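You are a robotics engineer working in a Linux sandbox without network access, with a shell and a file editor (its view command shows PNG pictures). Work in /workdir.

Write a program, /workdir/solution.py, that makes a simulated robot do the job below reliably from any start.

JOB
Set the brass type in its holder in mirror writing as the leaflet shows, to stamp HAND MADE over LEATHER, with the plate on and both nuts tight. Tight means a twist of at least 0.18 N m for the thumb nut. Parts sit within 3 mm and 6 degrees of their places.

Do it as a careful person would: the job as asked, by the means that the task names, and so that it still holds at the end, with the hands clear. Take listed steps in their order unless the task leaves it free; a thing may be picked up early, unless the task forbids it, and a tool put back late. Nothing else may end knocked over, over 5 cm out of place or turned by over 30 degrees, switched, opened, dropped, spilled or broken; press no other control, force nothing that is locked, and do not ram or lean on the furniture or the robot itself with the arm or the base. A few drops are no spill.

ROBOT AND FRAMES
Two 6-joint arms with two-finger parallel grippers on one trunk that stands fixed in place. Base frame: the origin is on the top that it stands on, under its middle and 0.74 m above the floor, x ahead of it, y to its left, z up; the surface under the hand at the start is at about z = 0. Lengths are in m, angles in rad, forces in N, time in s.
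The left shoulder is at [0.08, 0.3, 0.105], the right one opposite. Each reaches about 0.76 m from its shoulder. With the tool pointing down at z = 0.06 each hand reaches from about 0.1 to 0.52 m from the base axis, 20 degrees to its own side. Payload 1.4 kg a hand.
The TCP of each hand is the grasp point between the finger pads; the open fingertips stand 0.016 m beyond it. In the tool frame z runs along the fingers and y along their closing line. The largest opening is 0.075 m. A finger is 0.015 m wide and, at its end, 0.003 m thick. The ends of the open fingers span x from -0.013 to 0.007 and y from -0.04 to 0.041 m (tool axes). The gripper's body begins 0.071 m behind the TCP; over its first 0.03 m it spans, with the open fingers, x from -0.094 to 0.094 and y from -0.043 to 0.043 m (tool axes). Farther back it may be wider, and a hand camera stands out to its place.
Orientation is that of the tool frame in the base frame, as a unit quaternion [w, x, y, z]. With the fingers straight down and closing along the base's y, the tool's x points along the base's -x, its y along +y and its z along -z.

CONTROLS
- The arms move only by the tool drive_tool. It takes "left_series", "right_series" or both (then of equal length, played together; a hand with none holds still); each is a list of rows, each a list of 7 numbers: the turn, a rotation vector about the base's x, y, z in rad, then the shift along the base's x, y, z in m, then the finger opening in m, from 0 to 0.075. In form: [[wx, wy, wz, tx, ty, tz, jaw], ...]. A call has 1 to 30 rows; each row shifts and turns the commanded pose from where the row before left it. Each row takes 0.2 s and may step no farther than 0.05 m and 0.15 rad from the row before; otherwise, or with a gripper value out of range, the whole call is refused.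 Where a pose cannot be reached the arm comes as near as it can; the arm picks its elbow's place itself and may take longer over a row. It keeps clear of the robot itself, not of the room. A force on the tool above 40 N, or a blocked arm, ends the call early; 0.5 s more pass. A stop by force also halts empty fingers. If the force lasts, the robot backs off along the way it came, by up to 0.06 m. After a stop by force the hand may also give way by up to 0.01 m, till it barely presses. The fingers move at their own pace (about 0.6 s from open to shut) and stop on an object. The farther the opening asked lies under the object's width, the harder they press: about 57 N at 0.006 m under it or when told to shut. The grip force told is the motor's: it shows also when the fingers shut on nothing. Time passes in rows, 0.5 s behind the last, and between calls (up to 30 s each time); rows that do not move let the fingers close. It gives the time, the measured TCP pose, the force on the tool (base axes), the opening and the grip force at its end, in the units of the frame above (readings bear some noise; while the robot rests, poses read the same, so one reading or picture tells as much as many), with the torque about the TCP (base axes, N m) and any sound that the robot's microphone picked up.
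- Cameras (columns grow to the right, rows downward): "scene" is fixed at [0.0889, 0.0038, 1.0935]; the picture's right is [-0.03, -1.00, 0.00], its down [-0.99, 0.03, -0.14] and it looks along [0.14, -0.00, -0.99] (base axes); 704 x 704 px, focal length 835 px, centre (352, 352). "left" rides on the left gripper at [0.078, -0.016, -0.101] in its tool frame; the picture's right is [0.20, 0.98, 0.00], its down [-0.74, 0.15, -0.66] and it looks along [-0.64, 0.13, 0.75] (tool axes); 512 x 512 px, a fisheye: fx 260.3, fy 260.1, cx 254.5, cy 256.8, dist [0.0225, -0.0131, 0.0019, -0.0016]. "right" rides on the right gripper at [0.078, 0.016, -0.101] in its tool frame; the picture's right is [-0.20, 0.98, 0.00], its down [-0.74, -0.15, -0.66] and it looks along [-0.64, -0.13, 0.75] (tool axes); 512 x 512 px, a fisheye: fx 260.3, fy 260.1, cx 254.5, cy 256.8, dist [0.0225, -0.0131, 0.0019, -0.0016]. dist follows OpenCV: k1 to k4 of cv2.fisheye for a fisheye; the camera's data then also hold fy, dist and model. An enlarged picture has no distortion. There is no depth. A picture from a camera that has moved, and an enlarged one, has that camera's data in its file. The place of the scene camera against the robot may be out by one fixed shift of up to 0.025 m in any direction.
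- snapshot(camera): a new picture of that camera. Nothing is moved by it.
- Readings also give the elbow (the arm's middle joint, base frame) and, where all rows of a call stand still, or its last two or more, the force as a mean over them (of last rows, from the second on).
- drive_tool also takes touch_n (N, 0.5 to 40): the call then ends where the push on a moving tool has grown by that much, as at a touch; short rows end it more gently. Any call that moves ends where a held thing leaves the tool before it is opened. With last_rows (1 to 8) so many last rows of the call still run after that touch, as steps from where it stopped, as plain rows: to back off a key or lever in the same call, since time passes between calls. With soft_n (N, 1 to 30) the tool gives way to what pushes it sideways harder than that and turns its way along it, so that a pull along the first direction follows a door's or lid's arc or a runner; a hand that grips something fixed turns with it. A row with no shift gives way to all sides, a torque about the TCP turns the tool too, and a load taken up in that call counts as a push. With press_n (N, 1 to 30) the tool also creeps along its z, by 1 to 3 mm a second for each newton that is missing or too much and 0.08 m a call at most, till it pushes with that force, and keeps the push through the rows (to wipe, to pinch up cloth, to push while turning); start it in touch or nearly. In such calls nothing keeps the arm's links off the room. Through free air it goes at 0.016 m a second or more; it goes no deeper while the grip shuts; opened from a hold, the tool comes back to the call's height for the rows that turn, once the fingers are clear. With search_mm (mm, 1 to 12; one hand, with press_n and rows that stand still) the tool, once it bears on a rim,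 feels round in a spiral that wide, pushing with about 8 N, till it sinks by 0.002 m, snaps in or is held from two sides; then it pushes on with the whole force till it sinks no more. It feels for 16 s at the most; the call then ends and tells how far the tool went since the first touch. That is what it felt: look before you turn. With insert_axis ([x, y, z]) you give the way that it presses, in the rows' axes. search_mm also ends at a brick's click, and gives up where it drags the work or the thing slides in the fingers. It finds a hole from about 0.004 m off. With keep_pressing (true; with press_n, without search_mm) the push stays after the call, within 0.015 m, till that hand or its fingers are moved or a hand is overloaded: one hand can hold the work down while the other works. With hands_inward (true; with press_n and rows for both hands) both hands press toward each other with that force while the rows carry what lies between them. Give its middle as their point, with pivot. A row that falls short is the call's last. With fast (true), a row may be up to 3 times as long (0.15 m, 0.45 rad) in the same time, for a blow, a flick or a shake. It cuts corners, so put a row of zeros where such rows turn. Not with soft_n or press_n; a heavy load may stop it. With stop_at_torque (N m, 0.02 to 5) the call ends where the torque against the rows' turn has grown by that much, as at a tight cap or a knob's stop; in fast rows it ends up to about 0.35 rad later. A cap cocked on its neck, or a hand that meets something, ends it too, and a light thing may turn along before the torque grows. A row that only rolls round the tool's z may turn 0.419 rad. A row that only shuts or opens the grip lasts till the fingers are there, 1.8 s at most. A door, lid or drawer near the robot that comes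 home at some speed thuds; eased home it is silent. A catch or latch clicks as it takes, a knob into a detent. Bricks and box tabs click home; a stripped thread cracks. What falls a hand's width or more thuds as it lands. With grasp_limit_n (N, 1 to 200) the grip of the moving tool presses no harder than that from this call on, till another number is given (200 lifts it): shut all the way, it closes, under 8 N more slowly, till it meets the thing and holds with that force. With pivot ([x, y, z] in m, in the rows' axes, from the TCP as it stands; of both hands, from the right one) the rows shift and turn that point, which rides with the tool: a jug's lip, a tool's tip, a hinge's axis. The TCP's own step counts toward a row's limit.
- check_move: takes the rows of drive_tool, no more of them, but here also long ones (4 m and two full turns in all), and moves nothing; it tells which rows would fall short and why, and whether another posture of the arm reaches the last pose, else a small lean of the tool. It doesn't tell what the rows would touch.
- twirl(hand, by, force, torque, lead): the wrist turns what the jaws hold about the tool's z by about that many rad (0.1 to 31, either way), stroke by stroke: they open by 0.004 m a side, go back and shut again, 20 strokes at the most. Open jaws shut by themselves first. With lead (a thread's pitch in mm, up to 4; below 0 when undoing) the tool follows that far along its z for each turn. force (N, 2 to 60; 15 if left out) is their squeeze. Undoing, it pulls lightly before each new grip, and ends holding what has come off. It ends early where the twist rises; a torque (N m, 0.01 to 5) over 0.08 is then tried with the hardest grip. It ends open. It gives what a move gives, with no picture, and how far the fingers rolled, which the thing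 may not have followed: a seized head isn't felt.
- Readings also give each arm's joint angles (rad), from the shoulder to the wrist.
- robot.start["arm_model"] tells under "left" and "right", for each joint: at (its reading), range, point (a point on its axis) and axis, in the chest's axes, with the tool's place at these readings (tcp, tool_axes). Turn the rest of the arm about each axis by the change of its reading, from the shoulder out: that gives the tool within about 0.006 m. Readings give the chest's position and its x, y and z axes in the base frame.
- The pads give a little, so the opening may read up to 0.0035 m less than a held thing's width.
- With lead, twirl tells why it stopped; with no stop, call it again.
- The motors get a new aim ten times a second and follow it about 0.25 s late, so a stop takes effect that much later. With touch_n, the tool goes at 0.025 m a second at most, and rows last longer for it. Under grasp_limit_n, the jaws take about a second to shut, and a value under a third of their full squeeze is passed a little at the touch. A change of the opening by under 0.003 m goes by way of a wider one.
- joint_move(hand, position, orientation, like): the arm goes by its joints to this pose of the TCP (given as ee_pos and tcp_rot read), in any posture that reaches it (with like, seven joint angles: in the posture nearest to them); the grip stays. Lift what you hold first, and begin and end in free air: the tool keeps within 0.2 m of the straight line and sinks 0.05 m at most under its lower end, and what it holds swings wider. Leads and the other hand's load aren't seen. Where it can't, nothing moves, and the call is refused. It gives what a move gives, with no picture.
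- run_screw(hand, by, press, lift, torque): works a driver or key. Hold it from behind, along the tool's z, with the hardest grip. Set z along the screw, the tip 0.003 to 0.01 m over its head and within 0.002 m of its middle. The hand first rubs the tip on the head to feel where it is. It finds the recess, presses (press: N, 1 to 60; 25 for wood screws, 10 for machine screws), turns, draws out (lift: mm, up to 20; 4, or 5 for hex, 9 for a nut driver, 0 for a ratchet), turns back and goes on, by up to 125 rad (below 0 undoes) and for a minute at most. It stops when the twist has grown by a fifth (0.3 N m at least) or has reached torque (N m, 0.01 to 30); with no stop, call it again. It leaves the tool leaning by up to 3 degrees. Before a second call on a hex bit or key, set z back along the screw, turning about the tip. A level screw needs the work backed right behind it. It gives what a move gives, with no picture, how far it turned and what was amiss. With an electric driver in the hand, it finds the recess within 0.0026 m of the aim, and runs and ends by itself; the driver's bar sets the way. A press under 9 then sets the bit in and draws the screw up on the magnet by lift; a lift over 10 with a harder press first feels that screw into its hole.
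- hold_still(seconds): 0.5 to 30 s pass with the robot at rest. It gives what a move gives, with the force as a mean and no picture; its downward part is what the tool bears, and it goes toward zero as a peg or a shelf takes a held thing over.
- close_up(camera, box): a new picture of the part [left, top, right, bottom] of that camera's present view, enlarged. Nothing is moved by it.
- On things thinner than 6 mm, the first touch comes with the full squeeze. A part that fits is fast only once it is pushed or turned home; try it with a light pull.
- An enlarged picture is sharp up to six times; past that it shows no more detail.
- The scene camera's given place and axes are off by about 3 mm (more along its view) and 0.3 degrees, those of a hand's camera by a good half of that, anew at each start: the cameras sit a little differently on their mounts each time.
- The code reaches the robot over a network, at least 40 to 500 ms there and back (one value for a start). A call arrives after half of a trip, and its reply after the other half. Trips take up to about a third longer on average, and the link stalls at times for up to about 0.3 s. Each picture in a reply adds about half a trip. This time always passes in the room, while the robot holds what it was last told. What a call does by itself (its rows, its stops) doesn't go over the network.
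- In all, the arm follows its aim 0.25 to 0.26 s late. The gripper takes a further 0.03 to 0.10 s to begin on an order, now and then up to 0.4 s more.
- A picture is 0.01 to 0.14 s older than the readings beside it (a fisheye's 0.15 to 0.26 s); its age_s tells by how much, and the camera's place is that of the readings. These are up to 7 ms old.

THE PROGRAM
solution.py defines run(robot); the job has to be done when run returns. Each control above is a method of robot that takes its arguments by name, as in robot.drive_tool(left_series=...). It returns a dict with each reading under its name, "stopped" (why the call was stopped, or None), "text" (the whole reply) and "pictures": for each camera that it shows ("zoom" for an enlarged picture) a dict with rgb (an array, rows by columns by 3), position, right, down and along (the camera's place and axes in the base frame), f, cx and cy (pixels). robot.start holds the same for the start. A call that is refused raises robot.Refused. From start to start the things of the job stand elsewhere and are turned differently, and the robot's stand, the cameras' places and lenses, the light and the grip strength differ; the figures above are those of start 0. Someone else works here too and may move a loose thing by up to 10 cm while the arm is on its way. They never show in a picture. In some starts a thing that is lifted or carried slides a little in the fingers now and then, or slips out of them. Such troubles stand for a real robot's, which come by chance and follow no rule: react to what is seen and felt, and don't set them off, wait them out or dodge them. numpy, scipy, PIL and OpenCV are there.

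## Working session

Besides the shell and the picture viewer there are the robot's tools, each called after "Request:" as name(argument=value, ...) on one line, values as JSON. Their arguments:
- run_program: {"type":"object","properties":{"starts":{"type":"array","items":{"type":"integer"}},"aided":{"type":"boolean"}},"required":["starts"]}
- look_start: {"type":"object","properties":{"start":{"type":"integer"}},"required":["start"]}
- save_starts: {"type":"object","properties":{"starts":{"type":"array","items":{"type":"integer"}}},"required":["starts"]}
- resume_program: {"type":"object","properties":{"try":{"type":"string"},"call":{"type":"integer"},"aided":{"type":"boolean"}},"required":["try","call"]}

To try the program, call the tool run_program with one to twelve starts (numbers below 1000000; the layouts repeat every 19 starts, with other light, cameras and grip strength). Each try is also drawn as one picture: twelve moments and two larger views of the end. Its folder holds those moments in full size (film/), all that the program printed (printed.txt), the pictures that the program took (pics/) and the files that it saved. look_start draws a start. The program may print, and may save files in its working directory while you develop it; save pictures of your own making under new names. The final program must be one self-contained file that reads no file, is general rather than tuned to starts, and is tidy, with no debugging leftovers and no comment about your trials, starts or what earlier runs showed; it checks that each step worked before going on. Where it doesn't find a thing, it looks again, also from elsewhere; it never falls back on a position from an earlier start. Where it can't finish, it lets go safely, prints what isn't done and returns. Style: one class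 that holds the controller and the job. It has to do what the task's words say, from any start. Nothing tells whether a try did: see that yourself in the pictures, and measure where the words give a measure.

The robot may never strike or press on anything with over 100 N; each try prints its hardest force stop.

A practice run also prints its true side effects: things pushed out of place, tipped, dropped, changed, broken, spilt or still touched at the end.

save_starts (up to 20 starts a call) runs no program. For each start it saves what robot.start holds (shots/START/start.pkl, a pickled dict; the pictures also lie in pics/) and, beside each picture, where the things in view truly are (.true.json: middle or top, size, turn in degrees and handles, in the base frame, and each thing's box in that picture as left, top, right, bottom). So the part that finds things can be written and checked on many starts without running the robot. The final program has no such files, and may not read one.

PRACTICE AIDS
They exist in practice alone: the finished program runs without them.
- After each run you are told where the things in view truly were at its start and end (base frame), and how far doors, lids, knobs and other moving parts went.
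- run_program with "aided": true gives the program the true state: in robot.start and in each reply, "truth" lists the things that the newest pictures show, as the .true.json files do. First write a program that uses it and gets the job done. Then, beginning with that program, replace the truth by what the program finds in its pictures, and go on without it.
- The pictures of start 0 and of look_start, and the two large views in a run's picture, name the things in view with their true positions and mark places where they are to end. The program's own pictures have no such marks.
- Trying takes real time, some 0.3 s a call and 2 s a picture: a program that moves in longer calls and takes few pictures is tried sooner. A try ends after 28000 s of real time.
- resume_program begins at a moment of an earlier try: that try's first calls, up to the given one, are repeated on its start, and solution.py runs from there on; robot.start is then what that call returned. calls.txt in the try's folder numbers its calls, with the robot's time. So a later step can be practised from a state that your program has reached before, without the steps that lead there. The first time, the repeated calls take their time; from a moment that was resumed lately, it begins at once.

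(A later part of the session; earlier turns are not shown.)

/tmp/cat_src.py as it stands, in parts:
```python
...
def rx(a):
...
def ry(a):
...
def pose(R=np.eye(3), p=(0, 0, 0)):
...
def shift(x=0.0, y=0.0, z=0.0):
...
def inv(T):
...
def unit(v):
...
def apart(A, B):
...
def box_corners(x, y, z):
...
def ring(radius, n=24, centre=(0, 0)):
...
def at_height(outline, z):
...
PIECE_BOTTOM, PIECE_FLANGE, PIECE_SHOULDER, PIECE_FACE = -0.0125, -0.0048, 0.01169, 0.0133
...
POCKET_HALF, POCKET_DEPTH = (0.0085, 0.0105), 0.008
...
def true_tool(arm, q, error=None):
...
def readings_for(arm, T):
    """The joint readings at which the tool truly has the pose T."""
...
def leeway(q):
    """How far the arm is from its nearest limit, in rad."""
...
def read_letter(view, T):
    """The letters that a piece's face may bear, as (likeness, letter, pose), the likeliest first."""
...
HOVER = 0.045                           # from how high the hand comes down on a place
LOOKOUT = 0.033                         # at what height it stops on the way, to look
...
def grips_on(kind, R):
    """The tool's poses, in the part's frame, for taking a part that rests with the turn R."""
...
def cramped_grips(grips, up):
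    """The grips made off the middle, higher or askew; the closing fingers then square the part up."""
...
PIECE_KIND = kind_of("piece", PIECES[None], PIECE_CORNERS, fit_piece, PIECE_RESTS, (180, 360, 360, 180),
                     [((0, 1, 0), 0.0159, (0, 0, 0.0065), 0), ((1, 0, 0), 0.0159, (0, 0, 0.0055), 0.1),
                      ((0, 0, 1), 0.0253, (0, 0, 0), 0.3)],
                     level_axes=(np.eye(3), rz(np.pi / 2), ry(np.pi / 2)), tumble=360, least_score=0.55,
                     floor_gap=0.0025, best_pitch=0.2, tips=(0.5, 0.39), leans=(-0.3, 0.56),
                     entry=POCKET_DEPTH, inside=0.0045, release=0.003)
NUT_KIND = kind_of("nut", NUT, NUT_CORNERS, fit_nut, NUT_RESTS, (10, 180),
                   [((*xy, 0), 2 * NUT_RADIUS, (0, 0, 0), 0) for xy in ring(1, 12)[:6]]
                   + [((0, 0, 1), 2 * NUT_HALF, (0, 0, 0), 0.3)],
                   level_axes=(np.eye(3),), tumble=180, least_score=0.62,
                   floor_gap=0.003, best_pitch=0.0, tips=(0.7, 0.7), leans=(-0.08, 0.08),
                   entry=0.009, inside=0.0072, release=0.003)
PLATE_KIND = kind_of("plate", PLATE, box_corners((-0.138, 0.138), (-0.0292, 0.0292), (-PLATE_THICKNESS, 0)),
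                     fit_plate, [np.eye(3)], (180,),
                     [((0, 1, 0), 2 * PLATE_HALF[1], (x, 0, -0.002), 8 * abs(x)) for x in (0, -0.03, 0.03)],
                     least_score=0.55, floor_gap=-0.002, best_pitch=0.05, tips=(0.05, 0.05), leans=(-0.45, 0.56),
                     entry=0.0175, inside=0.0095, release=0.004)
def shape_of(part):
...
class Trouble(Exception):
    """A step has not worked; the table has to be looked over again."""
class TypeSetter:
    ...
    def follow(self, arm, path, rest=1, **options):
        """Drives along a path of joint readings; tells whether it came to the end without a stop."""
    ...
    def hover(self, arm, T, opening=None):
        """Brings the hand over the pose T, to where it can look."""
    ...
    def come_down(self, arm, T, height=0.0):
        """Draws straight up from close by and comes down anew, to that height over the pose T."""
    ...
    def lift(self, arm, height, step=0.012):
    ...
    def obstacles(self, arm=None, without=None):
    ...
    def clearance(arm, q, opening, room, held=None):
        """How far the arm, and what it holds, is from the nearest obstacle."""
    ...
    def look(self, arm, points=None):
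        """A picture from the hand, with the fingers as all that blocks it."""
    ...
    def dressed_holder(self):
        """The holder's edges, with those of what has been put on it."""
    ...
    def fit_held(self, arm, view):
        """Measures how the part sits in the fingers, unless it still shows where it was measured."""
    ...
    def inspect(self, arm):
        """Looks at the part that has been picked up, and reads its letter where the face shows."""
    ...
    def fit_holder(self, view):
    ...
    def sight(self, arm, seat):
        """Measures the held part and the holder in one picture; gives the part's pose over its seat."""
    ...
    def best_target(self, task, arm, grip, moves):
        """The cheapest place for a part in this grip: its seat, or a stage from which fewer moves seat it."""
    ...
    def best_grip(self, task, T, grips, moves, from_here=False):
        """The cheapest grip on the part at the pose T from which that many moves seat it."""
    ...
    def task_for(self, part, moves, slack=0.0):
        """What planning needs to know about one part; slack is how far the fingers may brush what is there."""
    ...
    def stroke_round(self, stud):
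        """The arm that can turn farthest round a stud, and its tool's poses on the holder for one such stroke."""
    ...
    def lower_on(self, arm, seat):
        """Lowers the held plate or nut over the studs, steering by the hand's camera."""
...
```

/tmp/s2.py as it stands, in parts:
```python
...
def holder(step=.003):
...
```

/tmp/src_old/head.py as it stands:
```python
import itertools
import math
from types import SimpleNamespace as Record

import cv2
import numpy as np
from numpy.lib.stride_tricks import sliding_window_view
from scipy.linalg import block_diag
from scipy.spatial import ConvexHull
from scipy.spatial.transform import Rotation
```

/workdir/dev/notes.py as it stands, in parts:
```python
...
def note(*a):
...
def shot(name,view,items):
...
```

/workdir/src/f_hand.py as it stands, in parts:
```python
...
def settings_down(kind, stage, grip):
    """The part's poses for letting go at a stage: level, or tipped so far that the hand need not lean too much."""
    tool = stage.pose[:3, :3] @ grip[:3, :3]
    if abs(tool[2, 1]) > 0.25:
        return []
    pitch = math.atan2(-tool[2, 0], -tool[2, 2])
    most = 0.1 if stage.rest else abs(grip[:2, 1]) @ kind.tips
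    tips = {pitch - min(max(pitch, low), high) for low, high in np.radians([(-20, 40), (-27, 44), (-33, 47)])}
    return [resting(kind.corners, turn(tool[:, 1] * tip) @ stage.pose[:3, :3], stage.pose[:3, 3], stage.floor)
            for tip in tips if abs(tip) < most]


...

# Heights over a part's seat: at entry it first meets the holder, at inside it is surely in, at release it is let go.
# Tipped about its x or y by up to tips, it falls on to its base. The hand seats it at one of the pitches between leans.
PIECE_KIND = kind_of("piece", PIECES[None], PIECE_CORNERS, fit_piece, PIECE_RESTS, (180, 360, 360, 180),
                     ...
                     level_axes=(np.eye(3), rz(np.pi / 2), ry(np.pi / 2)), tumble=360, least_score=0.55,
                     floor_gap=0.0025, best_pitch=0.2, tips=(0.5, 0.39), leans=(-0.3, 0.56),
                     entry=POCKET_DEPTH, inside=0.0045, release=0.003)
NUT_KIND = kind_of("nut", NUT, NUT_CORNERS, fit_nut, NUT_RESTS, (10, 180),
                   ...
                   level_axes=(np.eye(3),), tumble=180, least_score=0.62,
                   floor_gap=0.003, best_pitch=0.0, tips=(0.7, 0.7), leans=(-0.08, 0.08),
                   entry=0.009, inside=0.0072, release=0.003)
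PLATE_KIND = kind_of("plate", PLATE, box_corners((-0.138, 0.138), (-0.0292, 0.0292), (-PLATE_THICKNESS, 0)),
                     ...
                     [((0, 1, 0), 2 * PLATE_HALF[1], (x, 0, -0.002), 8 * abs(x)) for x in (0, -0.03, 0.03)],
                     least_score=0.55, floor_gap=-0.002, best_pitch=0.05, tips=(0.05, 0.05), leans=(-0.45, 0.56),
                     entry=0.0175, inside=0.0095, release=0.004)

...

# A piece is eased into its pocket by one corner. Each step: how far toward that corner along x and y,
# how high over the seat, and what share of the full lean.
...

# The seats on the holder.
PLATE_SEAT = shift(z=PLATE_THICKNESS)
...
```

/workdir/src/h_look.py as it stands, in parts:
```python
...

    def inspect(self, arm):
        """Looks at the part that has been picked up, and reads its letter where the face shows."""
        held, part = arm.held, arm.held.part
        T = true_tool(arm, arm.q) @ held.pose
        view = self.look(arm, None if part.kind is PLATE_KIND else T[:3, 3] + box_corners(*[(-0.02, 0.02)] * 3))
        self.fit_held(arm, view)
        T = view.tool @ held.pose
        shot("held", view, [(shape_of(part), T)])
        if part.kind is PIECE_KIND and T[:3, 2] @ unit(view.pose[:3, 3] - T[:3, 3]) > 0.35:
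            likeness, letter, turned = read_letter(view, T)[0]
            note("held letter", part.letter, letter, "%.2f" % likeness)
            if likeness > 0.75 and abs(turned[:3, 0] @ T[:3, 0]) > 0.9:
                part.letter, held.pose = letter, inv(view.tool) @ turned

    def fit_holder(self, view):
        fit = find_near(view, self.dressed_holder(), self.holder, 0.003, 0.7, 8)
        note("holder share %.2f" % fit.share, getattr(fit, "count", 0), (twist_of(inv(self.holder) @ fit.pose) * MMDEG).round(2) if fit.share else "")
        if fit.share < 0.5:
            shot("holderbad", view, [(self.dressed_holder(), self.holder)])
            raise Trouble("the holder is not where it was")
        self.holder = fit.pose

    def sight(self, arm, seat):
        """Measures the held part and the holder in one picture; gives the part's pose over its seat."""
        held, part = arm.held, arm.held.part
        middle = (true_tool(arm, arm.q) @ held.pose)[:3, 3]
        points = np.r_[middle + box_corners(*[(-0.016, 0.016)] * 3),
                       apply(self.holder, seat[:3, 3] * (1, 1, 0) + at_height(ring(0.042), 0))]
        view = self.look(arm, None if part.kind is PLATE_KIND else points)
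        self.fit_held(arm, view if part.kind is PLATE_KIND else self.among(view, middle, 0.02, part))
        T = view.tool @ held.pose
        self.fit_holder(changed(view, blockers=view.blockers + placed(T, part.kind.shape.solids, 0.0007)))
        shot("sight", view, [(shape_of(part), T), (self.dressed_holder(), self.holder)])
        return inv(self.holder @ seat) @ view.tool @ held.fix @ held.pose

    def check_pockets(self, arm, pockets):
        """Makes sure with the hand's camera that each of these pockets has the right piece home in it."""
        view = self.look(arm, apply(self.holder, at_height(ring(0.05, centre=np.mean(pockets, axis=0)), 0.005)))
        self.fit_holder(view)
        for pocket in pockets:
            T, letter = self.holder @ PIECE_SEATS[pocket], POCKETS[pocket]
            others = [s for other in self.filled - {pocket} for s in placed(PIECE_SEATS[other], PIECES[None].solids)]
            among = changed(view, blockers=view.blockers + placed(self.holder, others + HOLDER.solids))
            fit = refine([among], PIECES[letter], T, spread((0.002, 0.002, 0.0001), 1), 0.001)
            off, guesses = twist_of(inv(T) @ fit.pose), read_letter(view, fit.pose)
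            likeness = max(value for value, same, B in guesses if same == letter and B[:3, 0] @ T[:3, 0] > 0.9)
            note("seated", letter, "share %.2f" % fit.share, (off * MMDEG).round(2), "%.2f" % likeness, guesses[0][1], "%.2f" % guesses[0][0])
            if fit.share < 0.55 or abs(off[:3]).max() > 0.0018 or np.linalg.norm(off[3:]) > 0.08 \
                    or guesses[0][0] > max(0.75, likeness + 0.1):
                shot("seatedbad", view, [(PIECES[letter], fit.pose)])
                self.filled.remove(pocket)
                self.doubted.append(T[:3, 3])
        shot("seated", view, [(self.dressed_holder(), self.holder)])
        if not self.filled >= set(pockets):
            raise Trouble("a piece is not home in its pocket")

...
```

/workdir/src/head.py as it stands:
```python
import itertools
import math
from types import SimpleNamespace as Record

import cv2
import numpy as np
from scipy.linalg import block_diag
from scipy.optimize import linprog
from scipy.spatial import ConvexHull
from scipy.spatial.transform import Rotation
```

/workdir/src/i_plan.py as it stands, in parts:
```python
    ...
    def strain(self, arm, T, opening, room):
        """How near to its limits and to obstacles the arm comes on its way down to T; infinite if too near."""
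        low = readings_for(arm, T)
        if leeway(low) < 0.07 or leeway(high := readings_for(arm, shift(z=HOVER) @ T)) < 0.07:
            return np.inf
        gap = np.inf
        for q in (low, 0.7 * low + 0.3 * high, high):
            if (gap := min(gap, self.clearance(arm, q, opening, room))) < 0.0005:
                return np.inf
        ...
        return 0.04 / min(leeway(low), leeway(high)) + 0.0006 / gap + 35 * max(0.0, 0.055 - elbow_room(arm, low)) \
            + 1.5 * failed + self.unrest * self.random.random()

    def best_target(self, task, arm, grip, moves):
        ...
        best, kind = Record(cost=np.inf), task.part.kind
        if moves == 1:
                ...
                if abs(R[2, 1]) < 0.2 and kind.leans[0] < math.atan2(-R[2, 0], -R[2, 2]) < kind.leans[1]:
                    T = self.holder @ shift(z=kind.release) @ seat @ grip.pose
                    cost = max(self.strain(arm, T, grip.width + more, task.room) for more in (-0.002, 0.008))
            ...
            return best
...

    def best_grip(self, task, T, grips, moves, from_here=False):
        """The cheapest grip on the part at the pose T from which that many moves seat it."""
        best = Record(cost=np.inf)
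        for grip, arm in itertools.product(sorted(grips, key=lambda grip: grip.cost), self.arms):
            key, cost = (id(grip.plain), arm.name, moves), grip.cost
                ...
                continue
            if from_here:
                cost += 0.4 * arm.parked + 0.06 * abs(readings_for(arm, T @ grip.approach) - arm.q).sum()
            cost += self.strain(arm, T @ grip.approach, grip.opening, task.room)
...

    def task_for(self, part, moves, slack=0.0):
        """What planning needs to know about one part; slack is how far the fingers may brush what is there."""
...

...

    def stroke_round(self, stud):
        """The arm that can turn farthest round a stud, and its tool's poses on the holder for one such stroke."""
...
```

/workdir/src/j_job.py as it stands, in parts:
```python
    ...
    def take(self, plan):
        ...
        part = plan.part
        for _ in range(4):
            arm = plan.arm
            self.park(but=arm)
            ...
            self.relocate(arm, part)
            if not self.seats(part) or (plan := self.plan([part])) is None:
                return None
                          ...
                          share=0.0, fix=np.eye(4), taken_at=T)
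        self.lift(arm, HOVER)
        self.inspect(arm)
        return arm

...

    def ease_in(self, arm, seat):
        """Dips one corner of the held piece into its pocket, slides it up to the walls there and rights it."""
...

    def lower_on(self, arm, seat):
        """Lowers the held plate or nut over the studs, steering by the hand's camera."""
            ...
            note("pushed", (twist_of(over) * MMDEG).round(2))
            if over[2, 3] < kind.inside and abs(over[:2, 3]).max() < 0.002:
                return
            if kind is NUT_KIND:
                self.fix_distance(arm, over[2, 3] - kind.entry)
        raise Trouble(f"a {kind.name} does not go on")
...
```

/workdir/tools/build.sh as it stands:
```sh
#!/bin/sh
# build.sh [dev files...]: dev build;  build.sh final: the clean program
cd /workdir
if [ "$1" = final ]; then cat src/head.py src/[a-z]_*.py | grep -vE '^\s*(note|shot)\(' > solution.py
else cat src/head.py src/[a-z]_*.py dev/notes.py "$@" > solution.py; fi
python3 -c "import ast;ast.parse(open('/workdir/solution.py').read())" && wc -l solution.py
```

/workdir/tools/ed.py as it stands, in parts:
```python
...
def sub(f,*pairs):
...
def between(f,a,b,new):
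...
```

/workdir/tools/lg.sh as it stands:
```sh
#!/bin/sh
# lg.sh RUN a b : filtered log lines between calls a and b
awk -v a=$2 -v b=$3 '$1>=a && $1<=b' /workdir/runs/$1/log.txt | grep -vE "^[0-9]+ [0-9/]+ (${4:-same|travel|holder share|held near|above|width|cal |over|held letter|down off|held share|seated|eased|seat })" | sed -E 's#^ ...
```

View /tmp/m.png

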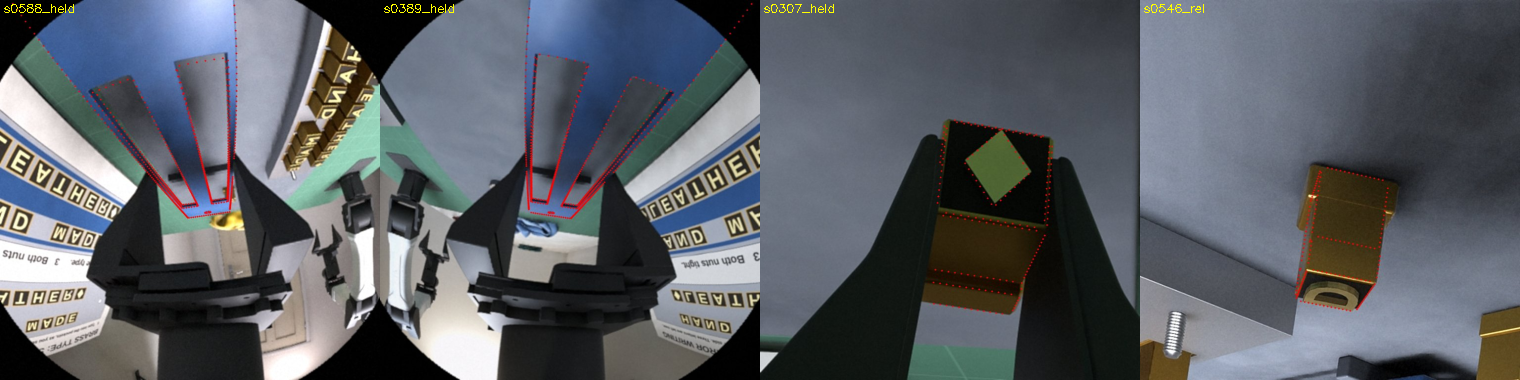

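```bash
cd /workdir && cp -r src /tmp/src_026 && cat tools/ed.py
python3 - <<'E'
exec(open('/workdir/tools/ed.py').read())
# ---- hand
sub('f_hand','most = 0.1 if stage.rest else abs(grip[:2, 1]) @ kind.tips','most = kind.tips[2] if stage.rest else abs(grip[:2, 1]) @ kind.tips[:2]')
sub('f_hand','tips=(0.5, 0.39)','tips=(0.5, 0.39, 0.45)')
sub('f_hand','tips=(0.7, 0.7)','tips=(0.7, 0.7, 0)')
sub('f_hand','tips=(0.05, 0.05)','tips=(0.05, 0.05, 0)')
sub('f_hand','# Tipped about its x or y by up to tips, it falls on to its base. The hand seats it at one of the pitches between leans.',
 '# Tipped by up to tips (about its x, about its y, or lying) it falls back. The hand seats it at a pitch between leans.')
between('f_hand','# A piece is eased into its pocket by one corner.','# The seats on the holder.','''# A piece is eased into its pocket by one corner: first up to the wall along x, then up to the one along y.
# Each step: how far toward that corner along x and y, how high over the seat (mm), and the leans toward it (rad).
EASING = np.array([(-1, -2, 13, 0.06, 0.11), (-2, -3.5, 13, 0.12, 0.22), (-2, -3.5, 10, 0.12, 0.22),
                   (-2, -3.5, 6.5, 0.12, 0.22), (0, -3.5, 6.5, 0.12, 0.22), (2, -3.5, 6, 0.12, 0.22),
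                   (4, -3.5, 5.5, 0.12, 0.22), (4, -3.5, 5.5, 0.12, 0.22), (2, -2, 5, 0.06, 0.22),
                   (1, 0, 4.5, 0.03, 0.22), (1, 2, 4.5, 0, 0.22), (1, 4, 4.5, 0, 0.22), (1, 5, 4, 0, 0.22),
                   (0.5, 4, 3, 0, 0.15), (0.5, 3, 2, 0, 0.07), (0, 2, 0, 0, 0), (0, 0, -2, 0, 0)]) * (1e-3, 1e-3, 1e-3, 1, 1)


def eased(seat, corner, x, y, z, lean_x, lean_y):
    """A piece's pose on the holder at one step of EASING toward the corner (the signs of x and y)."""
    foot = shift(*seat[:3, 3]) @ shift(z=PIECE_BOTTOM)
    R = rx(-lean_y * corner[1]) @ ry(lean_x * corner[0])
    return foot @ pose(R, (x * corner[0], y * corner[1], z)) @ inv(foot) @ seat


''')
sub('f_hand','entry=POCKET_DEPTH, inside=0.0045, release=0.003)','entry=POCKET_DEPTH, inside=(-0.006, 0.0028), release=0.003)')
sub('f_hand','entry=0.009, inside=0.0072, release=0.003)','entry=0.009, inside=(0.0025, 0.0072), release=0.0005)')
sub('f_hand','entry=0.0175, inside=0.0095, release=0.004)','entry=0.0175, inside=(-0.003, 0.0095), release=0.004)')
sub('f_hand',"# Heights over a part's seat: at entry it first meets the holder, at inside it is surely in, at release it is let go.",
 "# Heights over a part's seat: at entry it first meets the holder; pushed down to release, it has to end at inside.")
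# ---- planning
sub('i_plan','T = self.holder @ shift(z=kind.release) @ seat @ grip.pose','T = self.holder @ shift(z=max(kind.release, 0.003) + 2 * task.slack) @ seat @ grip.pose')
sub('i_plan','''    def best_grip(self, task, T, grips, moves, from_here=False):
        """The cheapest grip on the part at the pose T from which that many moves seat it."""
        best = Record(cost=np.inf)
''','''    def best_grip(self, task, T, grips, moves, to_beat=None):
        """The cheapest grip on the part at the pose T from which that many moves seat it.

        With a plan to beat, the way there from where the arms are counts too.
        """
        best = to_beat or Record(cost=np.inf)
''')
sub('i_plan','            if from_here:\n','            if to_beat:\n')
between('i_plan','    def task_for(','    def stroke_round(','''    def task_for(self, part, moves, slack):
        """What planning needs to know about one part; slack is how far the fingers may brush what is there."""
        return Record(part=part, room=self.obstacles(without=part) + np.float32((0, 0, 0, slack)), slack=slack, costs={},
                      stages=self.stages(part) if moves > 1 else [])

    def plan(self, parts, slack=0.0):
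        """The part that is easiest to seat, with the arm and the grip for its first move; or None."""
        best = Record(cost=np.inf, moves=0)
        parts = sorted(parts, key=lambda part: min(apart(part.pose, true_tool(arm, arm.q)) + arm.parked for arm in self.arms))
        for cramped, moves in itertools.product((False, True), (1, 2, 3, 4)):
            for part in parts:
                if best.cost < 2.5 + (1.5 + 2 * self.unrest) * best.moves and (cramped or moves > 1):
                    return best
                grips = grips_on(part.kind, part.pose[:3, :3])
                grips = cramped_grips(grips, part.pose[2, :3]) if cramped else grips
                best = self.best_grip(self.task_for(part, moves, slack), part.pose, grips, moves, best)
        return best if best.moves else None

    def target_for(self, arm, first=1):
        """Where the held part goes next."""
        held = arm.held
        grip = Record(pose=inv(held.pose), width=held.width)
        for moves, slack in itertools.product(range(first, 5), (0, 0.0015)):
            best = self.best_target(self.task_for(held.part, moves, slack), arm, grip, moves)
            if best.cost < np.inf:
                return best
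        return None

''')
sub('i_plan','+ 1.5 * failed','+ 2.5 * failed')
# ---- job
sub('j_job','''        for _ in range(4):
            arm = plan.arm''','''        for slack in (0.0, 0.001, 0.002, 0.002):
            arm = plan.arm''')
sub('j_job','(plan := self.plan([part])) is None','(plan := self.plan([part], slack)) is None')
sub('j_job','''        self.lift(arm, HOVER)
        self.inspect(arm)
''','''        self.lift(arm, HOVER)
        self.read_held(arm, self.inspect(arm))
''')
between('h_look','    def inspect(self, arm):','    def fit_holder(','''    def inspect(self, arm):
        """Looks how the held part sits in the fingers; gives the view."""
        middle = (true_tool(arm, arm.q) @ arm.held.pose)[:3, 3]
        view = self.look(arm, None if arm.held.part.kind is PLATE_KIND else middle + box_corners(*[(-0.02, 0.02)] * 3))
        self.fit_held(arm, view)
        shot("held", view, [(shape_of(arm.held.part), view.tool @ arm.held.pose)])
        return view

    @staticmethod
    def read_held(arm, view):
        """Reads the letter of a held piece, if the view shows its face."""
        part, T = arm.held.part, view.tool @ arm.held.pose
        if part.kind is PIECE_KIND and T[:3, 2] @ unit(view.pose[:3, 3] - T[:3, 3]) > 0.35:
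            likeness, letter, turned = read_letter(view, T)[0]
            note("held letter", part.letter, letter, "%.2f" % likeness)
            if likeness > 0.75 and abs(turned[:3, 0] @ T[:3, 0]) > 0.9:
                part.letter, arm.held.pose = letter, inv(view.tool) @ turned

''')
between('j_job','    def ease_in(self, arm, seat):','    def lower_on(','''    def corners_for(self, arm, seat):
        """The corners of a pocket toward which the hand has room to lean the held piece, the freest first."""
        room, freedom = self.obstacles(arm), {}
        for corner in itertools.product((1, -1), repeat=2):
            q = readings_for(arm, self.holder @ eased(seat, corner, 0, 0, 0.007, *EASING[:, 3:].max(0)) @ inv(arm.held.pose))
            freedom[corner] = min(self.clearance(arm, q, arm.width, room), 0.04 * leeway(q))
        corners = sorted(freedom, key=freedom.get, reverse=True)
        return [corner for corner in corners if freedom[corner] > -0.001] or corners[:1]

    def dip(self, arm, seat, corner, vigour):
        """Dips one corner of the held piece into its pocket, slides it up to the walls there and rights it.

        Gives how far from its seat the piece ends.
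        """
        def tool(T):
            return self.holder @ T @ inv(arm.held.pose)

        def offset():
            return (inv(self.holder @ seat) @ true_tool(arm, arm.q) @ arm.held.pose)[:3, 3]

        arm.aim = arm.q
        self.come_down(arm, tool(seat), POCKET_DEPTH + 0.004)
        lag = offset()[2] - POCKET_DEPTH - 0.004
        note("over", (offset() * 1000).round(1), corner)
        if lag > 0.006:
            self.doubted.append((self.holder @ seat)[:3, 3])
            raise Trouble("something is in the way over a pocket")
        steps, arm.aim = EASING.copy(), (arm.aim + arm.q) / 2
        steps[:, :2] *= 1 + 0.15 * vigour * (steps[:, :2] > 0)
        steps[:, 2] -= (max(0.0, lag / 2) + 0.0005 * vigour) * (steps[:, 2] < POCKET_DEPTH)
        self.follow(arm, [readings_for(arm, tool(eased(seat, corner, *step))) for step in steps])
        note("eased", (offset() * 1000).round(1))
        return offset()

    def ease_in(self, arm, seat):
        """Brings the held piece down to the floor of its pocket."""
        corners = self.corners_for(arm, seat)
        self.hover(arm, self.holder @ seat @ inv(arm.held.pose))
        for attempt in range(7):
            self.sight(arm, seat)
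            off = self.dip(arm, seat, corners[attempt % len(corners)], attempt)
            if off[2] < PIECE_KIND.inside[1] and abs(off[:2]).max() < 0.0045:
                return
            shot("blocked", self.look(arm, (T := true_tool(arm, arm.q) @ arm.held.pose)[:3, 3] + box_corners(*[(-0.025, 0.025)] * 3)), [(shape_of(arm.held.part), T), (self.dressed_holder(), self.holder)])
            self.lift(arm, LOOKOUT + 0.003, 0.008)
        raise Trouble("a piece does not go into its pocket")

''')
sub('j_job','if over[2, 3] < kind.inside and abs(over[:2, 3]).max() < 0.002:','if kind.inside[0] < over[2, 3] < kind.inside[1] and abs(over[:2, 3]).max() < 0.002:')
sub('j_job','''            if kind is NUT_KIND:
                self.fix_distance''','''            if kind is NUT_KIND and over[2, 3] > kind.inside[1]:
                self.fix_distance''')
sub('h_look','at_height(ring(0.042), 0))]','at_height(ring(0.042 if part.kind is PIECE_KIND else 0.08), 0))]')
sub('h_look','abs(off[:3]).max() > 0.0018','abs(off[:3]).max() > 0.0028')
E
sh tools/build.sh
```

```text
import os; os.chdir('/workdir')
def sub(f,*pairs):
    s=open(f).read()
    for a,b in zip(pairs[::2],pairs[1::2]):
        assert a in s,(f,a); s=s.replace(a,b)
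    open(f,'w').write(s)
def between(f,a,b,new):
    s=open(f).read(); i=s.index(a); j=s.index(b,i) if b else len(s); open(f,'w').write(s[:i]+new+s[j:])
2173 solution.pyTraceback (most recent call last):
  File "<stdin>", line 3, in <module>
  File "<string>", line 3, in sub
FileNotFoundError: [Errno 2] No such file or directory: 'f_hand'
```

```bash
cd /workdir && wc -l src/*.py && cat tools/ed.py && cat tools/build.sh
```

```text
   220 src/a_geom.py
    85 src/b_parts.py
   206 src/c_vision.py
   101 src/d_arm.py
   284 src/e_find.py
   164 src/f_hand.py
   222 src/g_motion.py
   401 src/h_look.py
    12 src/head.py
   131 src/i_plan.py
   296 src/j_job.py
  2122 total
import os; os.chdir('/workdir')
def sub(f,*pairs):
    s=open(f).read()
    for a,b in zip(pairs[::2],pairs[1::2]):
        assert a in s,(f,a); s=s.replace(a,b)
    open(f,'w').write(s)
def between(f,a,b,new):
    s=open(f).read(); i=s.index(a); j=s.index(b,i) if b else len(s); open(f,'w').write(s[:i]+new+s[j:])
#!/bin/sh
# build.sh [dev files...]: dev build;  build.sh final: the clean program
cd /workdir
if [ "$1" = final ]; then cat src/head.py src/[a-z]_*.py | grep -vE '^\s*(note|shot)\(' > solution.py
else cat src/head.py src/[a-z]_*.py dev/notes.py "$@" > solution.py; fi
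python3 -c "import ast;ast.parse(open('/workdir/solution.py').read())" && wc -l solution.py
```

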